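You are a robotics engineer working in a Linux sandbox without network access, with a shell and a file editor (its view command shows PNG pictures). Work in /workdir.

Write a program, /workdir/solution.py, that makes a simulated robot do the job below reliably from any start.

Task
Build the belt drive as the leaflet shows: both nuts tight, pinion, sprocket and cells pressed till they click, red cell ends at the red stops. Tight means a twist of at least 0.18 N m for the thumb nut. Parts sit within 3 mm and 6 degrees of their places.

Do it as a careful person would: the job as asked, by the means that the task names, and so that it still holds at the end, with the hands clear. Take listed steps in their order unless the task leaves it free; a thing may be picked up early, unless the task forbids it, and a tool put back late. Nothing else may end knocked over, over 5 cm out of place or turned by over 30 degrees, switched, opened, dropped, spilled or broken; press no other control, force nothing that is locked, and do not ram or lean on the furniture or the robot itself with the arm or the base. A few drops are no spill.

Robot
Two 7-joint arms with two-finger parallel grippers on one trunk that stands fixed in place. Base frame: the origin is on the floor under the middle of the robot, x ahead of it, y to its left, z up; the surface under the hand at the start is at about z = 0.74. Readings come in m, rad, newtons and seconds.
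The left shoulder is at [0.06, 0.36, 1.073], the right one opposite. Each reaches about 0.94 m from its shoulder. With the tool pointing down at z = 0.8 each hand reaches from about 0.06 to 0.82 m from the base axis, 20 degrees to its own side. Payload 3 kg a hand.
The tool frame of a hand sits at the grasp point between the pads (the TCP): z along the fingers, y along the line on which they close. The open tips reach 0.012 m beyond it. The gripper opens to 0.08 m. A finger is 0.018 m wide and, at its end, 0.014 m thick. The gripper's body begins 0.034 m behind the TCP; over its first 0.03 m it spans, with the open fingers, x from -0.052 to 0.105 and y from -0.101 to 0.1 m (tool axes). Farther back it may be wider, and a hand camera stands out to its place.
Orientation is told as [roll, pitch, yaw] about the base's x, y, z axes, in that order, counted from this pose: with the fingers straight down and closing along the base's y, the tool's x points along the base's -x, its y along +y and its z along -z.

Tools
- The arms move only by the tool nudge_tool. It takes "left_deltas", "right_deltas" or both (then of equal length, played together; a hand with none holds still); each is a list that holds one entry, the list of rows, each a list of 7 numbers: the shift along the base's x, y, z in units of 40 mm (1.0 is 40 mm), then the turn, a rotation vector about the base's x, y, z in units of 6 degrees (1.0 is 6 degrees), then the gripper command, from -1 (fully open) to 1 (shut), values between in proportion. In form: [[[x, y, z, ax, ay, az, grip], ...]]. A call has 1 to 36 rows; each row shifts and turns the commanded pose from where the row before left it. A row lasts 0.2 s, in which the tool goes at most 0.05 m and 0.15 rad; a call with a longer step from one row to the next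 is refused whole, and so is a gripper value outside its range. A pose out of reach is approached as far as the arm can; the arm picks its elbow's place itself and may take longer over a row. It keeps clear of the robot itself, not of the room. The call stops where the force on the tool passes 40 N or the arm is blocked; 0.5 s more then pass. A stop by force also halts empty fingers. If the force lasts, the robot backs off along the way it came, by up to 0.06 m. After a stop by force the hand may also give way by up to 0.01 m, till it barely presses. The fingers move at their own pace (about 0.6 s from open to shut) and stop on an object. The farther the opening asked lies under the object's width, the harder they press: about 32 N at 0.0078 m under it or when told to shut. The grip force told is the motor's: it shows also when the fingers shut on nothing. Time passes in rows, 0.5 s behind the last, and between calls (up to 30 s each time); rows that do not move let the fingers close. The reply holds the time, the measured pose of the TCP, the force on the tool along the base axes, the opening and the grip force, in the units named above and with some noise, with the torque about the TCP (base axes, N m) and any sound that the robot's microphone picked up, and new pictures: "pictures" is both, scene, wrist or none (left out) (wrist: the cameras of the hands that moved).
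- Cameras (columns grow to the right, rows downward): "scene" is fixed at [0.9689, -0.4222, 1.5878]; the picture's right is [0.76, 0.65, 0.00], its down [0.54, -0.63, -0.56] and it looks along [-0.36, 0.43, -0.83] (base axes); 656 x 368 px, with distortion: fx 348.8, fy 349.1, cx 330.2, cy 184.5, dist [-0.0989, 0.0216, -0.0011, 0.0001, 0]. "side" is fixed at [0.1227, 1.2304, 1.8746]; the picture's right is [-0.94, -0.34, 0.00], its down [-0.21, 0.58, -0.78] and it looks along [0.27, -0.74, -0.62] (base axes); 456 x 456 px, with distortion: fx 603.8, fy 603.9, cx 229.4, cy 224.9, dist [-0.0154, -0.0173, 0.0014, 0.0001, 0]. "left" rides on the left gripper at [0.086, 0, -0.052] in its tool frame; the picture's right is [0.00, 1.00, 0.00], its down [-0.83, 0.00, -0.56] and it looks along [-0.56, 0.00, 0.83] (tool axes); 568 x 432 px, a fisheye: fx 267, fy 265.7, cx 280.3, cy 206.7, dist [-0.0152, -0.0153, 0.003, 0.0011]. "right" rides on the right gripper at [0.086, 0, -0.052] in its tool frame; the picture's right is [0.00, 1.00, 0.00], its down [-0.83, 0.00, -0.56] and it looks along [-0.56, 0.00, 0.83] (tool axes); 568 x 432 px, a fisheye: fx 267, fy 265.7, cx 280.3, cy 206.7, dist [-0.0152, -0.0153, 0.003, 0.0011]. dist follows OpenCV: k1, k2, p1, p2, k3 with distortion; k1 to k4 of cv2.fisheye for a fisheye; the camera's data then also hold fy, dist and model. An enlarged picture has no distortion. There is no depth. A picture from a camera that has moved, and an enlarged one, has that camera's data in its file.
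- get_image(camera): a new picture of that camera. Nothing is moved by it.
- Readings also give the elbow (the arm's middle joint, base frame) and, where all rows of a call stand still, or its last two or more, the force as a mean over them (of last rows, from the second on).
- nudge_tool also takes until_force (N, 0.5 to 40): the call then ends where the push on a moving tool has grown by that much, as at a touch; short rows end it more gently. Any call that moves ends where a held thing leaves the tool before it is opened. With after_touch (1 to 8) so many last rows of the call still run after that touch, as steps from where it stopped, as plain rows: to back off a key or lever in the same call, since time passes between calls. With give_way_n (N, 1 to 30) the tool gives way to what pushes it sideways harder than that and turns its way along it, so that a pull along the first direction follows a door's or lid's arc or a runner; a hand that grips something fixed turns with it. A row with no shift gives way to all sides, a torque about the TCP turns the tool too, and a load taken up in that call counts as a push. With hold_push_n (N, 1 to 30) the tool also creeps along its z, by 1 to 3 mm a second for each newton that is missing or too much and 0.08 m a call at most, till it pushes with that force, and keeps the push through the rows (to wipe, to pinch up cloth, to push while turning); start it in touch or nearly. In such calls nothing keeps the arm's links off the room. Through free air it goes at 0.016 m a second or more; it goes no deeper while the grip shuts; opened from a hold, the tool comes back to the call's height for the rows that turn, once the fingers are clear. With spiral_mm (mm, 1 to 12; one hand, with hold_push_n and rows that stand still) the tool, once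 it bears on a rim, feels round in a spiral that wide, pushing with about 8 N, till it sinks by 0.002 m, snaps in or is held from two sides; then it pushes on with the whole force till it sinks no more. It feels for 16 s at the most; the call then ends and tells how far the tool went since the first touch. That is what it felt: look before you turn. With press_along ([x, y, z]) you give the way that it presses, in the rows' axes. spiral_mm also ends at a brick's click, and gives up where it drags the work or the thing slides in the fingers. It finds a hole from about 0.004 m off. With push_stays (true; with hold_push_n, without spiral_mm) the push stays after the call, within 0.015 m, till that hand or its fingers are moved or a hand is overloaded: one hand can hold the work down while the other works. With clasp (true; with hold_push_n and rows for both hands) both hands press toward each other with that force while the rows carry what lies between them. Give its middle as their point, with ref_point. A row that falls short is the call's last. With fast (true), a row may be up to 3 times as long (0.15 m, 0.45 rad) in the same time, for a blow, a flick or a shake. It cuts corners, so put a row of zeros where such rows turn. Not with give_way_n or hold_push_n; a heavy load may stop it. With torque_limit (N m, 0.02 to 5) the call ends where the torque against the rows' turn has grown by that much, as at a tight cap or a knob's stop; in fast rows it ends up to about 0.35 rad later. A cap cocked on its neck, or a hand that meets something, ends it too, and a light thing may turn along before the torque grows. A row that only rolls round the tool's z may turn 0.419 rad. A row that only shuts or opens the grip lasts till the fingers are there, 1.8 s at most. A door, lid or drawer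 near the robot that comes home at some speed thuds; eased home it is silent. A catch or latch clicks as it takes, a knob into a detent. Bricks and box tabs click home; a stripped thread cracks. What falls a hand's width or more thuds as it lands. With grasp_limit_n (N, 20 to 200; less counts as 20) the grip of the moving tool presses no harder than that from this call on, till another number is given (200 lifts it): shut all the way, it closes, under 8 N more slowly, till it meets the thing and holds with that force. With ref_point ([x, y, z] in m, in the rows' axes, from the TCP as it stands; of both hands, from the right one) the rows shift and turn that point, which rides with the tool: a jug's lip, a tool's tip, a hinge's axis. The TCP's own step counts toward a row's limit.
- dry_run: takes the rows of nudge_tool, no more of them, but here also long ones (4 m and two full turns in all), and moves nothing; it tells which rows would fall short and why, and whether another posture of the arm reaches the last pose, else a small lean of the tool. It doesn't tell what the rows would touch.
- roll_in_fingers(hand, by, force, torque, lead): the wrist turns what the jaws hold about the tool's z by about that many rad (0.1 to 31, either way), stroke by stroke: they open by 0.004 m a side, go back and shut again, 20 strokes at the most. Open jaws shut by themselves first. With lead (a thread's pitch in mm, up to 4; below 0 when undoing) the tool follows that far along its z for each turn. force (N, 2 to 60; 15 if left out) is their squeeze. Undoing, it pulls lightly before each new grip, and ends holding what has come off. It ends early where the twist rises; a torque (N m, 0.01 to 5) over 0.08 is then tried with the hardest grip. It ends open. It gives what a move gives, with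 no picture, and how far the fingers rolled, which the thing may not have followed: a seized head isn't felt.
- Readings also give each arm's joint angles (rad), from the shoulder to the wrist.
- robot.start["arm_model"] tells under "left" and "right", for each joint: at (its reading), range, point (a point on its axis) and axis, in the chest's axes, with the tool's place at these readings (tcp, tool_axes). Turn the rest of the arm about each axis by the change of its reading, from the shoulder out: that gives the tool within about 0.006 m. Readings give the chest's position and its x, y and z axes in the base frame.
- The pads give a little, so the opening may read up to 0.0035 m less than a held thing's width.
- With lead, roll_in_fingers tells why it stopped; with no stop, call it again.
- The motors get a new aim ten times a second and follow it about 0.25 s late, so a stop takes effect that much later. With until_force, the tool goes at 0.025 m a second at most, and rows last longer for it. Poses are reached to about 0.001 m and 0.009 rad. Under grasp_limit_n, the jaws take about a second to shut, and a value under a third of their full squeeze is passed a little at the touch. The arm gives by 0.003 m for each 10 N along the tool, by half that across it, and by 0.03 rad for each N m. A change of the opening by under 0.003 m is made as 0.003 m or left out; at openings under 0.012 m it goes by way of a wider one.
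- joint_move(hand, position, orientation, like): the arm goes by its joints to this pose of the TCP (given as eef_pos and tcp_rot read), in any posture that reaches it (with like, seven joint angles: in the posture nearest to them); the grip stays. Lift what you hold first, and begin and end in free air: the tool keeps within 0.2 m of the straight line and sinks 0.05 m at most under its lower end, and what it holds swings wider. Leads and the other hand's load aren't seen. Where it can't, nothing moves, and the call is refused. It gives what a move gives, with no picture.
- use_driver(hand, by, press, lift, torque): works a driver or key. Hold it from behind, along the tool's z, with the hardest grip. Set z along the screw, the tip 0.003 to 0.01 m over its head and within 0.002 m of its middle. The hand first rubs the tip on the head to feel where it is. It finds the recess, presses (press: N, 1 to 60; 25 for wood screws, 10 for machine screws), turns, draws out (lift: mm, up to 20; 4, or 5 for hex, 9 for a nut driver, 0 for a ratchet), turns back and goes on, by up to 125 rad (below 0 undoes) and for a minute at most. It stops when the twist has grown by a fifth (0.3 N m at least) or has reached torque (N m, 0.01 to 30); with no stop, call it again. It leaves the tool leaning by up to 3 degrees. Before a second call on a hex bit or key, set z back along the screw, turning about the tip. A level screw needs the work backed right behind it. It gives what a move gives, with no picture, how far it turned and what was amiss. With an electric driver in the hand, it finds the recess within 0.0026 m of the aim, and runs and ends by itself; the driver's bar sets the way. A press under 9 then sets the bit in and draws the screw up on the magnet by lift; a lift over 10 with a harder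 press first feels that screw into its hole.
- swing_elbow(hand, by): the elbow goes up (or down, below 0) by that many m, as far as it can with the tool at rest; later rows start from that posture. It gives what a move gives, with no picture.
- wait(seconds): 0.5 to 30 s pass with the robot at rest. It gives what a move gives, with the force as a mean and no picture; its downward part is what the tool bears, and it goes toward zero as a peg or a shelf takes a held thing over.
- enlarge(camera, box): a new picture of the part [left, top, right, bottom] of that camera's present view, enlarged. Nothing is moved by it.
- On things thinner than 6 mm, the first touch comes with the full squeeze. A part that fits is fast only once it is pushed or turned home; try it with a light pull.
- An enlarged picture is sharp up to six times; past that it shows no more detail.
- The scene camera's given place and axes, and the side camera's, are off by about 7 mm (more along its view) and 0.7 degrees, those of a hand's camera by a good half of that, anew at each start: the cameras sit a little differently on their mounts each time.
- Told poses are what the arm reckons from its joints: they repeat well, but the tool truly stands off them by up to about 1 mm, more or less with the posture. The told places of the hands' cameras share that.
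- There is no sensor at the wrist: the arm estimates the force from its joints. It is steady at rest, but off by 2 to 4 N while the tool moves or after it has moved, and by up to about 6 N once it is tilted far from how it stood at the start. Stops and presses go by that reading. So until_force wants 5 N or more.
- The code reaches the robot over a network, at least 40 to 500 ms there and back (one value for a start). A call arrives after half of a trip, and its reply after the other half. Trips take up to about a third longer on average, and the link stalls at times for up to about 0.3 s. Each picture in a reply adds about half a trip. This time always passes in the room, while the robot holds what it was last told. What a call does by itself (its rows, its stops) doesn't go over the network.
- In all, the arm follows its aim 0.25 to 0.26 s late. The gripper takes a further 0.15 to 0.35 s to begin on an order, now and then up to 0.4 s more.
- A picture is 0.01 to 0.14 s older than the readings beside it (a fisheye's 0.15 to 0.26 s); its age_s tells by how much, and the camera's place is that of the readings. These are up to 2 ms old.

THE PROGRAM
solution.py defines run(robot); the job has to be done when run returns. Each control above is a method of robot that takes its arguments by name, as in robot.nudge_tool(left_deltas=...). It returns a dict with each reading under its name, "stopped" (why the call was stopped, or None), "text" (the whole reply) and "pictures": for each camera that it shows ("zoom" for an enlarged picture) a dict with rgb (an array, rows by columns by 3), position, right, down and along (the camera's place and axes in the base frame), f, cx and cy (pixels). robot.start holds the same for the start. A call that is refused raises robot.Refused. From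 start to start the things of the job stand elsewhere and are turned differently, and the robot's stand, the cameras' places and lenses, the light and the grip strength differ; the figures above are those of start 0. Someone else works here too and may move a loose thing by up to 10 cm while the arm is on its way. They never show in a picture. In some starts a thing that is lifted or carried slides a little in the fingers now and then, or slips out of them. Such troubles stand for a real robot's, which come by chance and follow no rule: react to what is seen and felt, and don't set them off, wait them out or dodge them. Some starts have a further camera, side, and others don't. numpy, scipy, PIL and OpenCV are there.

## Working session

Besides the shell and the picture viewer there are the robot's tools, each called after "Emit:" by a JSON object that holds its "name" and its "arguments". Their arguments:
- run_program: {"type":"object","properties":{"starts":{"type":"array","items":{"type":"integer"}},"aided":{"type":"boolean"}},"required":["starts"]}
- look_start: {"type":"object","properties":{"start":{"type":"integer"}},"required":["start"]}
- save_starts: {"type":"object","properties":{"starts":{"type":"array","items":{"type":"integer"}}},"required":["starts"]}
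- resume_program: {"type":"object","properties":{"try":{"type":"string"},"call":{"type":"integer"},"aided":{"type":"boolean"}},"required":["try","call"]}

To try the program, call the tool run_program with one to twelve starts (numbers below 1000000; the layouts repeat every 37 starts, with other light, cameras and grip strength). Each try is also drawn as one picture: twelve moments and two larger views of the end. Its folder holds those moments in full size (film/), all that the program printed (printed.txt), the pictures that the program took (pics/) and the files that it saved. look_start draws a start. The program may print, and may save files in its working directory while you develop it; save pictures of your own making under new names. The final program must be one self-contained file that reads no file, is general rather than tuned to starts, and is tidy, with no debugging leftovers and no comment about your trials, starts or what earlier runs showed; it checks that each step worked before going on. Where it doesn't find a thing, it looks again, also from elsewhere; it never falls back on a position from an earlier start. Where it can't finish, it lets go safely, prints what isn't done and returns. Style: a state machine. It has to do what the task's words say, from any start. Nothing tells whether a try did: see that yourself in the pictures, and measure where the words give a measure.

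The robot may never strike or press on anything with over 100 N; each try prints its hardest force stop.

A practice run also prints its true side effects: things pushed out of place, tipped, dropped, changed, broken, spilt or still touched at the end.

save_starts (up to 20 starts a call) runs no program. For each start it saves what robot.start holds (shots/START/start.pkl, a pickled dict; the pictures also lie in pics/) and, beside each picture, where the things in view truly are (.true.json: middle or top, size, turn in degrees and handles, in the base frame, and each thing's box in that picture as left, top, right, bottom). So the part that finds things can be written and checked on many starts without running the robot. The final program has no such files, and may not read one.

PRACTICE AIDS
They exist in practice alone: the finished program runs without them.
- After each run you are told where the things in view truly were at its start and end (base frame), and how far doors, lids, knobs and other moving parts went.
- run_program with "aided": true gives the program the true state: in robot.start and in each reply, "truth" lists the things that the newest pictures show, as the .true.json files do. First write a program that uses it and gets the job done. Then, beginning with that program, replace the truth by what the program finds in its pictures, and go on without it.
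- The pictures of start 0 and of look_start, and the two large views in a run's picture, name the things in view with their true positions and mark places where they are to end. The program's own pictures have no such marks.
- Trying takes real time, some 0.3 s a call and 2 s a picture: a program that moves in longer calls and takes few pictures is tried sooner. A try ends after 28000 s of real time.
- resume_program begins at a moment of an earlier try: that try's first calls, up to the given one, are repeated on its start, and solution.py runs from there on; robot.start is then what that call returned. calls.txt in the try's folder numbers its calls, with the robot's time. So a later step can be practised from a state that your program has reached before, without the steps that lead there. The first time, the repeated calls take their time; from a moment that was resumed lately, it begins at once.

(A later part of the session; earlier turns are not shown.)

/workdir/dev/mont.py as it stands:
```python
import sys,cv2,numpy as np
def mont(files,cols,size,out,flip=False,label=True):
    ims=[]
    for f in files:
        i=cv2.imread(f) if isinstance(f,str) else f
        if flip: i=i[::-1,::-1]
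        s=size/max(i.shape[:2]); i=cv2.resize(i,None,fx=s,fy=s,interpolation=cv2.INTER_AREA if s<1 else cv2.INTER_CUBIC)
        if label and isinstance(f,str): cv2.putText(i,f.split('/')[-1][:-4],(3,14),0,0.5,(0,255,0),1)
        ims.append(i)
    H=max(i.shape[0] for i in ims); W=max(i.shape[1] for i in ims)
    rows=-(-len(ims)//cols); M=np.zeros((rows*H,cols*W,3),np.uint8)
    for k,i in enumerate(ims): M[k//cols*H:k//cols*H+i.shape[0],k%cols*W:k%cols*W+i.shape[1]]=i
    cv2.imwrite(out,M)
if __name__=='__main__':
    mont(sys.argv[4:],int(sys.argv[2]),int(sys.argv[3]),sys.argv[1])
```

```bash
cd /workdir/runs/; cut -c1-400 011*/printed.txt | grep -v 'nut \[0.769'
```

```text
grip 154.1 10 [0.8003, -0.0942, 0.7695] e [0.  0.  0.1] F [-0.4, 2.6, 0.8] w 0.0141 32.0 []
   TRUE yellow gear [0.799, -0.095, 0.886] -116.0 0
   TRUE yellow gear [0.685, 0.036, 0.842] -26.0 0
in 165.1 29 [0.6848, 0.0389, 0.8154] e [0.2 1.2 3.9] F [-2.3, 4.1, -0.2] w 0.0141 32.0 ['stopped in row 15 (right hand): the force on the tool changed by as much as was asked; ']
   TRUE yellow gear [0.685, 0.037, 0.803] -26.0 1
 167.6 32 [0.6847, 0.037, 0.8943] e [-0.1 -1.9 -1.1] F [0.1, 1.5, -0.9] w 0.0221 0.0 []
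   TRUE yellow gear [0.684, 0.037, 0.803] -26.0 0
grip 177.3 40 [0.5179, -0.1828, 0.7708] e [ 0.  -0.1  0.1] F [-0.6, 1.6, 0.4] w 0.0128 32.0 []
   TRUE blue gear [0.518, -0.183, 0.892] -2.0 13
   TRUE blue gear [0.684, 0.0, 0.845] 90.0 0
in 187.3 59 [0.6846, 0.0031, 0.8343] e [ 0.   1.4 10.3] F [-1.3, 2.9, 1.2] w 0.0125 32.0 ['stopped in row 11 (right hand): the force on the tool changed by as much as was asked; ']
   TRUE blue gear [0.685, 0.001, 0.82] 90.0 0
   TRUE blue gear [0.685, 0.001, 0.82] 90.0 0
 193.3 65 [0.4502, -0.3517, 0.9988] e [ 0.2 -1.7 -1.2] F [0.8, 2.5, 0.5] w 0.0205 0.0 []
grip 204.4 74 [0.7793, 0.0887, 0.7645] e [-0.1  0.   0.1] F [-2.2, -1.7, 2.3] w 0.0253 32.3 []
   TRUE gear bridge [0.78, 0.043, 0.891] -90.0 0
   TRUE gear bridge [0.684, 0.043, 0.851] -90.0 0
in 211.7 87 [0.6846, 0.0887, 0.8397] e [ 0.6  0.2 19.2] F [-1.7, -1.5, 1.7] w 0.0253 32.0 ['stopped in row 7 (left hand): the force on the tool changed by as much as was asked; ']
   TRUE gear bridge [0.685, 0.043, 0.837] -90.0 0
   TRUE gear bridge [0.685, 0.043, 0.819] -90.0 0
 221.2 96 [0.6961, 0.2228, 0.8002] e [ 0.1 -1.5  9.2] F [-1.8, -1.5, 1.4] w 0.0403 0.0 ['stops so far: 1, the hardest at 40 N', 'stopped in row 4 (left hand): the force on the tool passed its limit at 40 N (the readings are from after the stop); the commanded pose is now the measured one']
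 222.5 100 [0.6975, 0.2234, 0.7997] e [ 1.5 -0.9 33.7] F [-1.3, -3.0, 3.5] w 0.0403 0.0 ['stops so far: 1, the hardest at 40 N', 'stopped in row 2 (left hand): the force on the tool changed by as much as was asked; ']
grip 224.1 104 [0.6974, 0.2231, 0.8001] e [-0.1 -0.3  0.4] F [-0.4, -2.1, 3.5] w 0.0 23.1 ['stops so far: 1, the hardest at 40 N']
 225.7 107 [0.6966, 0.2224, 0.9295] e [-0.9 -1.  -0.2] F [-2.4, 0.0, 0.3] w 0.0 23.2 ['stops so far: 1, the hardest at 40 N']
   TRUE thumb nut [0.696, 0.224, 0.756] -14.0 0
 227.1 108 [0.683, 0.1314, 0.9199] e [-1.  -0.1 -0.1] F [-1.6, -0.5, 0.7] w 0.0 23.3 ['stops so far: 1, the hardest at 40 N']
 228.5 109 [0.6831, 0.1309, 0.8627] e [-0.9 -0.6 -0.3] F [-0.9, 0.2, 0.5] w 0.0 23.6 ['stops so far: 1, the hardest at 40 N']
   TRUE thumb nut [0.696, 0.224, 0.756] -14.0 0
in 231.4 115 [0.6833, 0.1308, 0.8473] e [-0.7 -0.7  0.3] F [-2.1, -1.1, 2.7] w 0.0 23.3 ['stops so far: 1, the hardest at 40 N', 'stopped in row 6 (left hand): the force on the tool changed by as much as was asked; ']
   TRUE thumb nut [0.696, 0.224, 0.756] -14.0 0
press6 237.1 141 [0.6874, 0.1343, 0.8472] e [ 4.1  3.5 -0.1] F [-2.0, -0.3, 2.4] w 0.0 0.0 ['the left tool went since the first touch: [0.004, 0.0035, -0.0001]', 'stops so far: 2, the hardest at 40 N', 'stopped in row 5 (left hand): the force on the tool passed its limit at 40 N (the readings are from after the stop); the commanded pose is now the measured one']
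   TRUE thumb nut [0.696, 0.224, 0.756] -14.0 0
roll 239.4 151 [0.6874, 0.1333, 0.8472] e [ 0. -1.  0.] F [-0.6, -0.9, 1.0] w 0.0 0.1 ['stops so far: 2, the hardest at 40 N', 'fingers rolled: 0.0', 'strokes: 0', 'stopped: the jaws are shut, and hold nothing']
   TRUE thumb nut [0.696, 0.224, 0.756] -14.0 0
roll 241.7 161 [0.6874, 0.1333, 0.8472] e [ 0. -1.  0.] F [-0.5, -0.9, 0.9] w 0.0 0.0 ['stops so far: 2, the hardest at 40 N', 'fingers rolled: 0.0', 'strokes: 0', 'stopped: the jaws are shut, and hold nothing']
   TRUE thumb nut [0.696, 0.224, 0.756] -14.0 0
roll 244.1 172 [0.6874, 0.1333, 0.8472] e [ 0. -1.  0.] F [-0.5, -0.9, 1.0] w 0.0 0.1 ['stops so far: 2, the hardest at 40 N', 'fingers rolled: 0.0', 'strokes: 0', 'stopped: the jaws are shut, and hold nothing']
   TRUE thumb nut [0.696, 0.224, 0.756] -14.0 0
roll 246.3 182 [0.6874, 0.1333, 0.8472] e [ 0. -1.  0.] F [-0.5, -0.9, 1.1] w 0.0 0.0 ['stops so far: 2, the hardest at 40 N', 'fingers rolled: 0.0', 'strokes: 0', 'stopped: the jaws are shut, and hold nothing']
   TRUE thumb nut [0.696, 0.224, 0.756] -14.0 0
roll 248.6 190 [0.6874, 0.1333, 0.8472] e [ 0. -1.  0.] F [-0.4, -0.8, 1.0] w 0.0 0.0 ['stops so far: 2, the hardest at 40 N', 'fingers rolled: 0.0', 'strokes: 0', 'stopped: the jaws are shut, and hold nothing']
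   TRUE thumb nut [0.696, 0.224, 0.756] -14.0 0
 249.8 192 [0.6878, 0.1334, 0.9267] e [ 0.4  0.1 -0.5] F [0.6, -2.8, -0.2] w 0.0 0.1 ['stops so far: 2, the hardest at 40 N']
   TRUE thumb nut [0.696, 0.224, 0.756] -14.0 0
 252.2 195 [0.5001, 0.3498, 0.9999] e [ 0.1 -0.2 -0.1] F [0.4, -1.5, 0.0] w 0.0 0.1 ['stops so far: 2, the hardest at 40 N']
 253.5 196 [0.4505, -0.3512, 0.9996] e [ 0.5 -1.2 -0.4] F [-0.5, 1.8, 1.8] w 0.0406 0.1 ['stops so far: 2, the hardest at 40 N']
 255.2 198 [0.5653, -0.2752, 0.92] e [ 0.3 -0.7  0. ] F [0.8, 1.3, 1.6] w 0.0406 0.2 ['stops so far: 2, the hardest at 40 N']
 256.8 199 [0.5656, -0.276, 0.792] e [ 0.6 -1.5 -0.5] F [0.3, 1.1, 0.8] w 0.0406 0.1 ['stops so far: 2, the hardest at 40 N']
 258.6 201 [0.5652, -0.2755, 0.7671] e [ 0.2 -1.  -0.4] F [0.4, 2.2, 1.4] w 0.0406 0.0 ['stops so far: 2, the hardest at 40 N']
grip 260.0 203 [0.5649, -0.2757, 0.7672] e [-0.3 -0.2  0.1] F [-0.7, 2.0, 2.0] w 0.0192 31.6 ['stops so far: 2, the hardest at 40 N']
 261.6 206 [0.565, -0.276, 0.8965] e [-0.2 -0.5 -0.6] F [-2.5, 2.1, -0.1] w 0.0186 32.1 ['stops so far: 2, the hardest at 40 N']
   TRUE chain sprocket [0.564, -0.276, 0.883] -71.0 1
 265.0 211 [0.6853, 0.0011, 0.9203] e [ 0.7 -0.6  0.3] F [-0.2, 1.1, -0.6] w 0.0182 31.6 ['stops so far: 2, the hardest at 40 N']
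 266.4 213 [0.6852, 0.0014, 0.8679] e [ 0.6 -0.3  0.4] F [-0.8, 2.1, 0.9] w 0.0182 32.0 ['stops so far: 2, the hardest at 40 N']
   TRUE chain sprocket [0.685, 0.001, 0.855] 18.0 1
in 269.6 221 [0.6848, 0.0019, 0.8489] e [0.2 0.2 6.4] F [-1.9, 1.6, 1.6] w 0.0182 31.6 ['stops so far: 2, the hardest at 40 N', 'stopped in row 9 (right hand): the force on the tool changed by as much as was asked; ']
   TRUE chain sprocket [0.685, 0.001, 0.836] 18.0 0
press8 271.4 226 [0.6847, 0.0018, 0.8487] e [-0.1 -0.1 -0.2] F [-0.2, 1.8, 7.9] w 0.0182 32.1 ['stops so far: 2, the hardest at 40 N']
press14 273.2 231 [0.6852, 0.0024, 0.8485] e [ 0.5  0.6 -0.2] F [-4.3, 1.1, 15.0] w 0.0186 32.0 ['stops so far: 2, the hardest at 40 N']
press20 275.0 237 [0.6855, 0.0028, 0.8475] e [ 0.3  0.4 -1. ] F [-6.6, -0.5, 19.0] w 0.0186 31.9 ['heard: snap', 'stops so far: 2, the hardest at 40 N']
press28 276.8 242 [0.6855, 0.003, 0.8432] e [ 0.   0.2 -4.3] F [-6.1, -0.6, 26.0] w 0.0186 32.7 ['stops so far: 2, the hardest at 40 N']
 279.1 247 [0.6854, 0.0029, 0.8435] e [-0.1 -0.1  0.3] F [0.3, 1.4, 0.1] w 0.0266 0.0 ['stops so far: 2, the hardest at 40 N']
 280.2 249 [0.6847, 0.0014, 0.9083] e [ -0.8  -1.6 -14.9] F [0.3, 1.2, 0.1] w 0.0266 0.1 ['stops so far: 2, the hardest at 40 N']
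   TRUE chain sprocket [0.685, 0.001, 0.835] 18.0 0
```

```bash
cd /workdir; ls; ls dev runs; cat dev/xl.py; cat solution.py
```

```text
dev
pics
runs
shots
solution.py
src
start0
dev:
__pycache__
kin.py
meas.py
mont.py
ortho.py
parts_meas.py
plate_meas.py
xl.py

runs:
003_start1
004_start0
005_start0
006_start0
007_start0
008_start0
009_start0
010_start0
010_start35
011_start0
import numpy as np, cv2, pickle, time
from scipy.spatial.transform import Rotation as Rot
RD=np.diag([-1.,1,-1])
def E(r=0,p=0,y=0): return Rot.from_euler('xyz',[r,p,y]).as_matrix()@RD
def save(name,p):
    cv2.imwrite(name+'.png',p['rgb'][:,:,::-1]); pickle.dump(p,open(name+'.pkl','wb'))
CAMP=np.array([0.086,0,-0.052]); a=np.arctan2(.5633,.8263)
CAMR=np.array([[0,1,0],[-np.cos(a),0,-np.sin(a)],[-np.sin(a),0,np.cos(a)]]).T
class X:
    def __init__(s,robot):
        s.t0=time.time(); s.r=robot; s.st=robot.start; s.g={h:(1-s.st[h+'_width']/.04 if s.st[h+'_grasp_force']<5 else 1) for h in('left','right')}; s.cmd={h:s.pose(h) for h in s.g}
    def pose(s,h): return np.array(s.st[h+'_eef_pos']),E(*s.st[h+'_tcp_rot'])
    def show(s,h,tag=''):
        st=s.st; p,R=s.pose(h); c,C=s.cmd[h]
        
        if st['stopped'] or s.extra() or tag or abs(p-c).max()>.0015: print(tag,st['time_s'],int(time.time()-s.t0),st[h+'_eef_pos'],'e',((p-c)*1e3).round(1),'F',st[h+'_force'],'w',st[h+'_width'],st[h+'_grasp_force'],[l.replace('the commanded pose now lies on the row\'s line, as far along as the tool got','') for l in s.extra()])
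    def extra(s):
        return [l for l in s.st['text'].split('\n') if not l.startswith(('left_','right_','chest','time_s','left joints','right joints'))]
    def rows(s,h,rows,**k):
        s.st=s.r.nudge_tool(**{h+'_deltas':[rows]},**k); return s.st
    def go(s,h,pos,R=None,v=0.04,still=0,tag='',**k):
        p0,R0=s.cmd[h]; R=R0 if R is None else R
        d=np.array(pos)-p0; rv=Rot.from_matrix(R@R0.T).as_rotvec()
        n=int(max(1,np.ceil(np.linalg.norm(d)/v),np.ceil(np.linalg.norm(rv)/0.13)))
        s.rows(h,[list(d/n/0.04)+list(rv/n/np.radians(6))+[s.g[h]]]*n+[[0]*6+[s.g[h]]]*still,**k)
        s.cmd[h]=(np.array(pos,float),R); s.show(h,tag)
        if s.st['stopped'] or k or abs(s.pose(h)[0]-pos).max()>.0018: s.cmd[h]=s.pose(h)
    def by(s,h,d,**k): s.go(h,s.cmd[h][0]+d,**k)
    def grip(s,h,w,**k):
        s.g[h]=1-w/.04; s.rows(h,[[0]*6+[s.g[h]]],**k); s.show(h,'grip' if w==0 else '')
    def aim(s,h,C,dist,R): s.go(h,np.array(C)-R@CAMR[:,2]*dist-R@CAMP,R,still=1)
    def zoom(s,h,Xw,rad,name):
        p,R=s.pose(h); c=(R@CAMR).T@(np.array(Xw)-p-R@CAMP); r=np.hypot(c[0],c[1])+1e-9; th=np.arctan2(r,c[2]); td=th*(1-.0152*th**2-.0153*th**4)
        u=np.array([280.3,206.7])+267*td*c[:2]/r; half=267*rad/np.linalg.norm(c)
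        q=s.r.enlarge(camera=h,box=[float(x) for x in np.clip([u[0]-half,u[1]-half,u[0]+half,u[1]+half],0,[568,432,568,432])]); z=q['pictures']['zoom']; z['tool']=(p,R); z['width']=s.st[h+'_width']; save(name,z)
    def truth(s,*names):
        q=s.r.get_image(camera='scene')
        for t in q.get('truth',[]):
            if any(n in t['name'] for n in names): print('   TRUE',t['name'],t['centre'],t['yaw'],t['tilt'],t['foot_top_z'])
    def tr(s,*names):
        for t in s.st.get('truth',[]):
            if any(n in t['name'] for n in names): print('   TRUE',t['name'],t['centre'],t['yaw'],t['tilt'])
    def press(s,h,f,n=5,**k):
        s.rows(h,[[0]*6+[s.g[h]]]*n,hold_push_n=f,**k); s.show(h,'press%s'%f); s.cmd[h]=s.pose(h)
def Rx(a): return Rot.from_rotvec([a,0,0]).as_matrix()
def Ry(a): return Rot.from_rotvec([0,a,0]).as_matrix()
def Rz(a): return Rot.from_rotvec([0,0,a]).as_matrix()
d2r=np.radians
import sys; sys.path.insert(0,'/workdir/dev')
from xl import *
def put(x,h,name,P,hg,wopen,seat,depth,lead,press=(),R0=None,R1=None,ax=np.array([0,0,1.]),rel=True):
    P=np.array(P); x.grip(h,wopen); x.go(h,[*P[:2],0.92],R0); x.go(h,P+ax*(hg+.025)); x.go(h,P+ax*hg,v=.006,until_force=8); x.grip(h,0); x.by(h,[0,0,.13]); x.tr(name)
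    W=np.array(seat)+[0,0,hg]; x.go(h,[*W[:2],0.92],R1); x.go(h,W+[0,0,lead+.01],still=1); x.zoom(h,x.pose(h)[0]-[0,0,.012],.045,name); x.tr(name)
    x.go(h,W+[0,0,depth],v=.003,until_force=6,tag='in'); x.tr(name)
    for f in press: x.press(h,f)
    if rel: x.grip(h,x.st[h+'_width']+.008); x.by(h,[0,0,.08]); x.tr(name)
def nut(x,robot,h):
    x.press(h,6,spiral_mm=3); x.tr('nut')
    for i in range(5):
        x.st=robot.roll_in_fingers(hand=h,by=31,lead=1.0,torque=0.25); x.show(h,'roll'); x.tr('nut')
        if 'twist' in x.st['text'] or 'torque' in x.st['text']: break
    x.cmd[h]=x.pose(h); x.g[h]=1-x.st[h+'_width']/.04; x.by(h,[0,0,.08]); x.tr('nut')
def run(robot):
    x=X(robot); h='right'; x.st=robot.get_image(camera='scene'); x.st=robot.wait(seconds=.5)
    put(x,h,'yellow gear',[0.7997,-0.0945,0.749],.0195,.034,[0.6846,0.0377,0.795],-.003,.03,R0=E(),R1=E(0,0,d2r(90)))
    put(x,h,'blue gear',[0.5229,-0.1823,0.7466],.024,.034,[0.6846,0.0017,0.803],-.003,.022,R0=Ry(-.243)@E(),R1=E(0,0,d2r(90)),ax=Ry(-.243)@[0,0,1])
    x.go(h,[0.45,-0.35,1.0],E())
    h='left'; R=Rx(-d2r(10))@E(0,0,d2r(-90)); x.go(h,[0.7,0.15,0.95],R); 
    put(x,h,'gear bridge',[0.78,0.0435+.045,0.758],.0075,.04,[0.684,0.0435+.045,0.816],-.003,.02)
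    put(x,h,'thumb nut',[0.696,0.2243,0.748],.018,.04,[0.684,0.1315,0.821],.008,.014,R0=E(),rel=False)
    nut(x,robot,h)
    x.go(h,[0.5,0.35,1.0],E())
    put(x,'right','sprocket',[0.565,-0.2745,0.749],.0185,.04,[0.6846,0.0017,0.827],-.003,.012,(8,14,20,28),R0=E(),R1=E(0,0,d2r(90)))
```

```bash
cd /workdir; cat dev/meas.py; cat dev/plate_meas.py; cat dev/kin.py
```

```text
"""dev-only: parametric edge fit to measure the parts"""
import numpy as np,cv2,pickle,glob
from scipy.spatial.transform import Rotation as Rot
def T6(v):
    T=np.eye(4); T[:3,:3]=Rot.from_rotvec(v[3:]).as_matrix(); T[:3,3]=v[:3]; return T
def app(T,X): return X@T[:3,:3].T+T[:3,3]
class V:
    def __init__(s,p,hand='left'):
        if isinstance(p,str): s.name=p; p=pickle.load(open(p,'rb'))
        s.p=p; s.hand=hand; s.rgb=p['rgb']; s.im=cv2.GaussianBlur(p['rgb'].astype(np.float32),(0,0),0.6)
        R=np.array([p['right'],p['down'],p['along']]).T; u,_,vt=np.linalg.svd(R)
        s.T=np.eye(4); s.T[:3,:3]=u@vt; s.T[:3,3]=p['position']; s.f=p['f']; s.c=np.array([p['cx'],p['cy']])
    def proj(s,Xc): return Xc[:,:2]/Xc[:,2:]*s.f+s.c
def circle(c,r,n=40):
    a=np.linspace(0,2*np.pi,n,endpoint=False)
    return np.array(c)+r*np.c_[np.cos(a),np.sin(a),0*a],np.c_[-np.sin(a),np.cos(a),0*a]
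def line(a,b,n=12):
    a=np.array(a,float);b=np.array(b,float); t=(np.arange(n)+.5)/n
    return a+np.outer(t,b-a),np.tile((b-a)/np.linalg.norm(b-a),(n,1))
def sil(x,y,r,z0,z1,eye,n=12):
    d=eye[:2]-[x,y]; D=np.linalg.norm(d); a=np.arctan2(d[1],d[0]); b=np.arccos(min(r/D,1)); out=[]
    for s in(-1,1):
        q=np.array([x,y])+r*np.array([np.cos(a+s*b),np.sin(a+s*b)]); out.append(line([*q,z0],[*q,z1],n))
    return out
def rect(x0,x1,y0,y1,z,n=12):
    c=[(x0,y0,z),(x1,y0,z),(x1,y1,z),(x0,y1,z)]
    return [line(c[i],c[(i+1)%4],n) for i in range(4)]
def hidden(X,eye,solids,eps=2e-4):
    d=eye-X; h=np.zeros(len(X),bool)
    for s in solids:
        with np.errstate(all='ignore'):
            if s[0]=='b':
                lo=np.array(s[1])+eps; hi=np.array(s[2])-eps
                t0=(lo-X)/d; t1=(hi-X)/d; a=np.minimum(t0,t1).max(1); b=np.maximum(t0,t1).min(1)
            else:
                _,x,y,r,z0,z1=s; r-=eps; o=X[:,:2]-[x,y]; A=(d[:,:2]**2).sum(1); B=(o*d[:,:2]).sum(1); C=(o**2).sum(1)-r*r
                q=np.sqrt(B*B-A*C); t0=(z0+eps-X[:,2])/d[:,2]; t1=(z1-eps-X[:,2])/d[:,2]
                a=np.maximum((-B-q)/A,np.minimum(t0,t1)); b=np.minimum((-B+q)/A,np.maximum(t0,t1))
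        h|=(b>np.maximum(a,0))
    return h
def search(v,u,n,w):
    s=np.arange(-w-1,w+1.01,0.5); t=np.c_[-n[:,1],n[:,0]]; P=0
    for k in(-1.5,0,1.5):
        q=(u+k*t)[:,None]+s[None,:,None]*n[:,None]
        P=P+cv2.remap(v.im,q[...,0].astype(np.float32),q[...,1].astype(np.float32),cv2.INTER_LINEAR,borderMode=cv2.BORDER_REPLICATE)/3
    G=np.linalg.norm(P[:,2:]-P[:,:-2],axis=2); s=s[1:-1]
    pk=(G[:,1:-1]>=G[:,:-2])&(G[:,1:-1]>G[:,2:])
    S=np.minimum(G[:,1:-1],40)*pk*np.exp(-.5*(s[1:-1]/(w*.6))**2); k=S.argmax(1)+1; i=np.arange(len(u))
    a,b,c=G[i,k-1],G[i,k],G[i,k+1]; d=s[k]+.25*(a-c)/np.minimum(a-2*b+c,-1e-6)
    return d,b*(S.max(1)>0)
def fit(views,model,P,free,ws=(8,6,4,3,3,2,2),verbose=True):
    """model(P,view)->(T obj->cam, list of (name,pts,tans), solids)"""
    def gen(P,v):
        T,E,S=model(P,v); return T,np.vstack([e[1] for e in E]),np.vstack([e[2] for e in E]),S,sum([[e[0]]*len(e[1]) for e in E],[])
    for w in ws:
        Js=[];rs=[];nm=[]
        for v in views:
            T,X,t,S,names=gen(P,v); eye=np.linalg.inv(T)[:3,3]
            u=v.proj(app(T,X)); tt=v.proj(app(T,X+1e-4*t))-u; tt/=np.linalg.norm(tt,axis=1)[:,None]; n=np.c_[-tt[:,1],tt[:,0]]
            ok=~hidden(X,eye,S)&(u>8).all(1)&(u<np.array(v.rgb.shape[1::-1])-8).all(1)
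            d,g=search(v,u,n,w*max(1,(v.f/500)**.5)); ok&=g>8
            J=[]
            for k in free:
                Q=dict(P); Q[k]+=1e-5; T2,X2,*_=gen(Q,v); J.append(((v.proj(app(T2,X2))-u)*n).sum(1)/1e-5)
            Js.append(np.array(J).T[ok]); rs.append(d[ok]); nm+=list(np.array(names)[ok]); v.dbg=(u,n,d,ok)
        J=np.vstack(Js); r=np.concatenate(rs); x=np.zeros(len(free))
        for it in range(6):
            e=r-J@x; W=1/(1+(e/(0.2*w))**2); H=J.T@(J*W[:,None])+np.eye(len(free))/0.003**2; x=np.linalg.solve(H,J.T@(W*r))
        for k,dx in zip(free,x): P[k]+=dx
        if verbose: print(w,len(r),np.median(abs(r)).round(3),np.median(abs(e)).round(3))
    if verbose:
        sd=np.sqrt(np.diag(np.linalg.inv(H)))
        print(' '.join(f'{k}={P[k]*1e3:.2f}({s*1e3:.2f})' for k,s in zip(free,sd) if not k.startswith('_')))
    return P
def draw(v,k=2):
    im=cv2.resize(v.rgb[:,:,::-1],None,fx=k,fy=k,interpolation=cv2.INTER_CUBIC); u,n,d,ok=v.dbg
    for a,o in zip(u,ok):
        if o: cv2.circle(im,tuple(np.int32((a+.5)*k*16-8)),20,(255,0,255),-1,cv2.LINE_AA,4)
    return im
from meas import *
from mont import mont
views=[V(f'/workdir/runs/007_start0/{a}{k}.pkl') for k in range(8) for a in 'vhp']
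P=dict(cx=0,cy=-.0,cz=0,ca=0,cb=0,cc=0,px=.658,py=.043,pz=.762,pa=0,pb=0,pc=0,L=.102,W=.06,rowx=.026,s1=.027,s2=-.007,s3=-.042,well=.058,wr=.0145,wd=.008,dr=.0035,po=.087,pr=.006,ph=.056,sr=.003,sh=.073,shr=.0025,shh=.065,
 hx=-.040,h1=-.04,h2=.038,hl=.029,hw=.011,hb=.002,st=.003,sw=.008,sth=.016,bx=.122,by=0,bz=.002,bl=.099,bw=.013,br=.003,bR=.007,br2=.0028,df=0,ox=0,oy=0)
P['cx']=-.0038
for k in range(8):
    for a in 'xyzabc': P[f'_{k}{a}']=0
def model(P,v):
    g=type('o',(),P); k=v.name[-5]
    C=v.T@T6([g.cx,g.cy,g.cz,g.ca,g.cb,g.cc])@T6([P[f'_{k}{a}'] for a in 'xyzabc'])
    T=np.linalg.inv(C)@T6([g.px,g.py,g.pz,g.pa,g.pb,g.pc]); eye=np.linalg.inv(T)[:3,3]
    T=T.copy(); T[:2]*=1+g.df
    E=[('out',*e) for e in rect(-g.W,g.W,-g.L,g.L,0,30)]; S=[]
    if STAGE>0:
      for y in(g.s1,g.s2,g.s3): E+=[('sh',*e) for e in sil(g.rowx,y,g.shr,.002,.06,eye)]; S+=[('c',g.rowx,y,g.shr,0,g.shh)]
      for y in(g.po,-g.po):
        E+=[('po',*e) for e in sil(g.rowx,y,g.pr,.002,.054,eye)]+[('st',*e) for e in sil(g.rowx,y,g.sr,.058,.07,eye,5)]+[('pt',*circle((g.rowx,y,g.ph),g.pr,20)),('pb',*circle((g.rowx,y,0),g.pr,20))]
        S+=[('c',g.rowx,y,g.pr,0,g.ph),('c',g.rowx,y,g.sr,0,g.sh)]
      E+=[('well',*circle((g.rowx,g.well,0),g.wr)),('disc',*circle((g.rowx,g.well,-g.wd),g.dr,20))]
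      for y in(g.h1,g.h2):
        S+=[('b',(g.hx-g.hw,y-g.hl,0),(g.hx+g.hw,y+g.hl,g.hb))]
        for s in(-1,1):
            z=g.hb if s*(eye[0]-g.hx)<0 else 0
            E+=[('hb',*line((g.hx+s*g.hw,y-.014,z),(g.hx+s*g.hw,y+.014,z)))]
            a,b=sorted((y+s*g.hl,y+s*(g.hl-g.st)))
            S+=[('b',(g.hx-g.sw,a,0),(g.hx+g.sw,b,g.sth))]
            E+=[('stop',*e) for e in rect(g.hx-g.sw,g.hx+g.sw,a,b,g.sth,4)]
      E+=[('br',*e) for e in rect(g.bx-g.bw,g.bx+g.bw,g.by-g.bl,g.by+g.bl,g.bz,10)]
      for y,r in((g.po,g.br),(-g.po,g.br),(g.s1,g.br2),(g.s2,g.br2),(g.s3,g.bR)): E+=[('bh',*circle((g.bx,g.by+y,g.bz),r,12))]
    return T,E,S
STAGE=0
base='cx cy cz ca cb cc px py pz pc'.split()
fit(views[::3],model,P,base,(20,14,8,5,3))
STAGE=1
geo='rowx s1 s2 s3 well wr wd dr po pr ph sr shr hx h1 h2 hl hw hb st sw sth bx by bz bl bw br bR br2'.split()
fit(views[::3],model,P,geo,(6,5,4,3))
fit(views,model,P,base+geo+['L'],(5,4,3,2,2))
fit(views,model,P,base+geo+['L','df','pa','pb'],(2,2))
pickle.dump(P,open('/tmp/P.pkl','wb'))
mont([draw(views[i]) for i in(3,1,2,14)],2,900,'/tmp/m1.png')
import numpy as np,pickle
from scipy.spatial.transform import Rotation as Rot
d=pickle.load(open('/workdir/shots/0/start.pkl','rb'))
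m=d['arm_model']['left']
def fk(m,q):
    R=np.eye(3); t=np.zeros(3); P=[]
    for i in range(7):
        a=np.array(m['axis'][i]); p=np.array(m['point'][i]); Ri=Rot.from_rotvec(a/np.linalg.norm(a)*(q[i]-m['at'][i])).as_matrix()
        P.append(R@p+t)
        t=R@(p-Ri@p)+t; R=R@Ri
    return R@np.array(m['tcp'])+t+[0,0,1.0729],R@np.array(m['tool_axes']).T
print(fk(m,[0.499, 0.709, 0.101, 1.3, -0.333, 0.859, 0.747]))
print(fk(m,[0.319, 0.579, 0.192, 1.567, -0.122, 1.002, 0.548]))
```

```bash
cd /workdir; cat runs/011_start0/calls.txt | cut -c1-220; tail -30 runs/011_start0/printed.txt | cut -c1-300
```

```text
1 1.7 s nudge_tool
2 5.2 s nudge_tool
3 6.6 s nudge_tool
4 7.6 s nudge_tool
5 9.0 s nudge_tool
6 10.8 s nudge_tool
7 12.7 s nudge_tool
8 14.3 s nudge_tool
9 15.9 s nudge_tool
10 17.5 s nudge_tool
11 17.8 s enlarge
12 20.1 s nudge_tool
13 21.8 s nudge_tool
14 23.0 s nudge_tool
15 24.2 s nudge_tool
16 26.0 s nudge_tool
17 27.4 s nudge_tool
18 29.2 s nudge_tool
19 30.6 s nudge_tool
20 32.2 s nudge_tool
21 34.0 s nudge_tool
22 35.7 s nudge_tool
23 36.0 s enlarge
24 38.6 s nudge_tool
25 40.5 s nudge_tool
26 42.2 s nudge_tool
27 44.0 s nudge_tool
28 45.8 s nudge_tool
29 48.0 s nudge_tool
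30 49.2 s nudge_tool
31 50.6 s nudge_tool
32 52.5 s nudge_tool
33 53.8 s nudge_tool
34 55.6 s nudge_tool
35 57.0 s nudge_tool
36 58.6 s nudge_tool
37 60.6 s nudge_tool
38 61.8 s nudge_tool
39 62.0 s enlarge
40 67.8 s nudge_tool
41 69.2 s nudge_tool
42 70.5 s nudge_tool
43 71.7 s nudge_tool
44 73.5 s nudge_tool
45 74.9 s nudge_tool
46 76.6 s nudge_tool
47 78.1 s nudge_tool
48 79.9 s nudge_tool
49 81.8 s nudge_tool
50 83.1 s nudge_tool
51 83.5 s enlarge
52 89.8 s nudge_tool
53 91.2 s nudge_tool
54 92.4 s nudge_tool
55 95.7 s nudge_tool
56 97.2 s nudge_tool
57 98.2 s nudge_tool
58 99.6 s nudge_tool
59 101.4 s nudge_tool
60 102.8 s nudge_tool
61 104.4 s nudge_tool
62 105.7 s nudge_tool
63 106.9 s nudge_tool
64 107.1 s enlarge
65 112.7 s nudge_tool
66 114.1 s nudge_tool
67 115.2 s nudge_tool
68 118.0 s nudge_tool
69 121.4 s nudge_tool
70 122.9 s nudge_tool
71 124.1 s nudge_tool
72 125.7 s nudge_tool
73 127.5 s nudge_tool
74 128.8 s nudge_tool
75 130.6 s nudge_tool
76 133.2 s nudge_tool
77 134.6 s nudge_tool
78 134.9 s enlarge
79 139.7 s nudge_tool
80 141.1 s nudge_tool
81 142.3 s nudge_tool
82 142.6 s get_image
83 144.0 s wait
84 145.5 s nudge_tool
85 148.9 s nudge_tool
86 150.7 s nudge_tool
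87 152.5 s nudge_tool
88 154.1 s nudge_tool
89 155.7 s nudge_tool
90 159.1 s nudge_tool
91 160.5 s nudge_tool
92 160.8 s enlarge
93 165.1 s nudge_tool
94 166.4 s nudge_tool
95 167.6 s nudge_tool
96 169.0 s nudge_tool
97 172.4 s nudge_tool
98 174.0 s nudge_tool
99 175.8 s nudge_tool
100 177.3 s nudge_tool
101 179.0 s nudge_tool
102 182.3 s nudge_tool
103 183.8 s nudge_tool
104 184.0 s enlarge
105 187.3 s nudge_tool
106 188.6 s nudge_tool
107 189.8 s nudge_tool
108 193.3 s nudge_tool
109 196.7 s nudge_tool
110 198.2 s nudge_tool
111 199.5 s nudge_tool
112 201.3 s nudge_tool
113 203.0 s nudge_tool
114 204.4 s nudge_tool
115 206.1 s nudge_tool
116 207.7 s nudge_tool
117 209.0 s nudge_tool
118 209.3 s enlarge
119 211.7 s nudge_tool
120 213.4 s nudge_tool
121 214.8 s nudge_tool
122 215.9 s nudge_tool
123 219.3 s nudge_tool
124 221.2 s nudge_tool
125 222.5 s nudge_tool
126 224.1 s nudge_tool
127 225.7 s nudge_tool
128 227.1 s nudge_tool
129 228.5 s nudge_tool
130 228.8 s enlarge
131 231.4 s nudge_tool
132 237.1 s nudge_tool
133 239.4 s roll_in_fingers
134 241.7 s roll_in_fingers
135 244.1 s roll_in_fingers
136 246.3 s roll_in_fingers
137 248.6 s roll_in_fingers
138 249.8 s nudge_tool
139 252.2 s nudge_tool
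140 253.5 s nudge_tool
141 255.2 s nudge_tool
142 256.8 s nudge_tool
143 258.6 s nudge_tool
144 260.0 s nudge_tool
145 261.6 s nudge_tool
146 265.0 s nudge_tool
147 266.4 s nudge_tool
148 266.7 s enlarge
149 269.6 s nudge_tool
150 271.4 s nudge_tool
151 273.2 s nudge_tool
152 275.0 s nudge_tool
153 276.8 s nudge_tool
154 279.1 s nudge_tool
155 280.2 s nudge_tool
   TRUE thumb nut [0.769, 0.262, 0.756] 117.0 0
roll 246.3 182 [0.6874, 0.1333, 0.8472] e [ 0. -1.  0.] F [-0.5, -0.9, 1.1] w 0.0 0.0 ['stops so far: 2, the hardest at 40 N', 'fingers rolled: 0.0', 'strokes: 0', 'stopped: the jaws are shut, and hold nothing']
   TRUE thumb nut [0.696, 0.224, 0.756] -14.0 0
   TRUE thumb nut [0.769, 0.262, 0.756] 117.0 0
roll 248.6 190 [0.6874, 0.1333, 0.8472] e [ 0. -1.  0.] F [-0.4, -0.8, 1.0] w 0.0 0.0 ['stops so far: 2, the hardest at 40 N', 'fingers rolled: 0.0', 'strokes: 0', 'stopped: the jaws are shut, and hold nothing']
   TRUE thumb nut [0.696, 0.224, 0.756] -14.0 0
   TRUE thumb nut [0.769, 0.262, 0.756] 117.0 0
 249.8 192 [0.6878, 0.1334, 0.9267] e [ 0.4  0.1 -0.5] F [0.6, -2.8, -0.2] w 0.0 0.1 ['stops so far: 2, the hardest at 40 N']
   TRUE thumb nut [0.696, 0.224, 0.756] -14.0 0
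   TRUE thumb nut [0.769, 0.262, 0.756] 117.0 0
 252.2 195 [0.5001, 0.3498, 0.9999] e [ 0.1 -0.2 -0.1] F [0.4, -1.5, 0.0] w 0.0 0.1 ['stops so far: 2, the hardest at 40 N']
 253.5 196 [0.4505, -0.3512, 0.9996] e [ 0.5 -1.2 -0.4] F [-0.5, 1.8, 1.8] w 0.0406 0.1 ['stops so far: 2, the hardest at 40 N']
 255.2 198 [0.5653, -0.2752, 0.92] e [ 0.3 -0.7  0. ] F [0.8, 1.3, 1.6] w 0.0406 0.2 ['stops so far: 2, the hardest at 40 N']
 256.8 199 [0.5656, -0.276, 0.792] e [ 0.6 -1.5 -0.5] F [0.3, 1.1, 0.8] w 0.0406 0.1 ['stops so far: 2, the hardest at 40 N']
 258.6 201 [0.5652, -0.2755, 0.7671] e [ 0.2 -1.  -0.4] F [0.4, 2.2, 1.4] w 0.0406 0.0 ['stops so far: 2, the hardest at 40 N']
grip 260.0 203 [0.5649, -0.2757, 0.7672] e [-0.3 -0.2  0.1] F [-0.7, 2.0, 2.0] w 0.0192 31.6 ['stops so far: 2, the hardest at 40 N']
 261.6 206 [0.565, -0.276, 0.8965] e [-0.2 -0.5 -0.6] F [-2.5, 2.1, -0.1] w 0.0186 32.1 ['stops so far: 2, the hardest at 40 N']
   TRUE chain sprocket [0.564, -0.276, 0.883] -71.0 1
 265.0 211 [0.6853, 0.0011, 0.9203] e [ 0.7 -0.6  0.3] F [-0.2, 1.1, -0.6] w 0.0182 31.6 ['stops so far: 2, the hardest at 40 N']
 266.4 213 [0.6852, 0.0014, 0.8679] e [ 0.6 -0.3  0.4] F [-0.8, 2.1, 0.9] w 0.0182 32.0 ['stops so far: 2, the hardest at 40 N']
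   TRUE chain sprocket [0.685, 0.001, 0.855] 18.0 1
in 269.6 221 [0.6848, 0.0019, 0.8489] e [0.2 0.2 6.4] F [-1.9, 1.6, 1.6] w 0.0182 31.6 ['stops so far: 2, the hardest at 40 N', 'stopped in row 9 (right hand): the force on the tool changed by as much as was asked; ']
   TRUE chain sprocket [0.685, 0.001, 0.836] 18.0 0
press8 271.4 226 [0.6847, 0.0018, 0.8487] e [-0.1 -0.1 -0.2] F [-0.2, 1.8, 7.9] w 0.0182 32.1 ['stops so far: 2, the hardest at 40 N']
press14 273.2 231 [0.6852, 0.0024, 0.8485] e [ 0.5  0.6 -0.2] F [-4.3, 1.1, 15.0] w 0.0186 32.0 ['stops so far: 2, the hardest at 40 N']
press20 275.0 237 [0.6855, 0.0028, 0.8475] e [ 0.3  0.4 -1. ] F [-6.6, -0.5, 19.0] w 0.0186 31.9 ['heard: snap', 'stops so far: 2, the hardest at 40 N']
press28 276.8 242 [0.6855, 0.003, 0.8432] e [ 0.   0.2 -4.3] F [-6.1, -0.6, 26.0] w 0.0186 32.7 ['stops so far: 2, the hardest at 40 N']
 279.1 247 [0.6854, 0.0029, 0.8435] e [-0.1 -0.1  0.3] F [0.3, 1.4, 0.1] w 0.0266 0.0 ['stops so far: 2, the hardest at 40 N']
 280.2 249 [0.6847, 0.0014, 0.9083] e [ -0.8  -1.6 -14.9] F [0.3, 1.2, 0.1] w 0.0266 0.1 ['stops so far: 2, the hardest at 40 N']
   TRUE chain sprocket [0.685, 0.001, 0.835] 18.0 0
```

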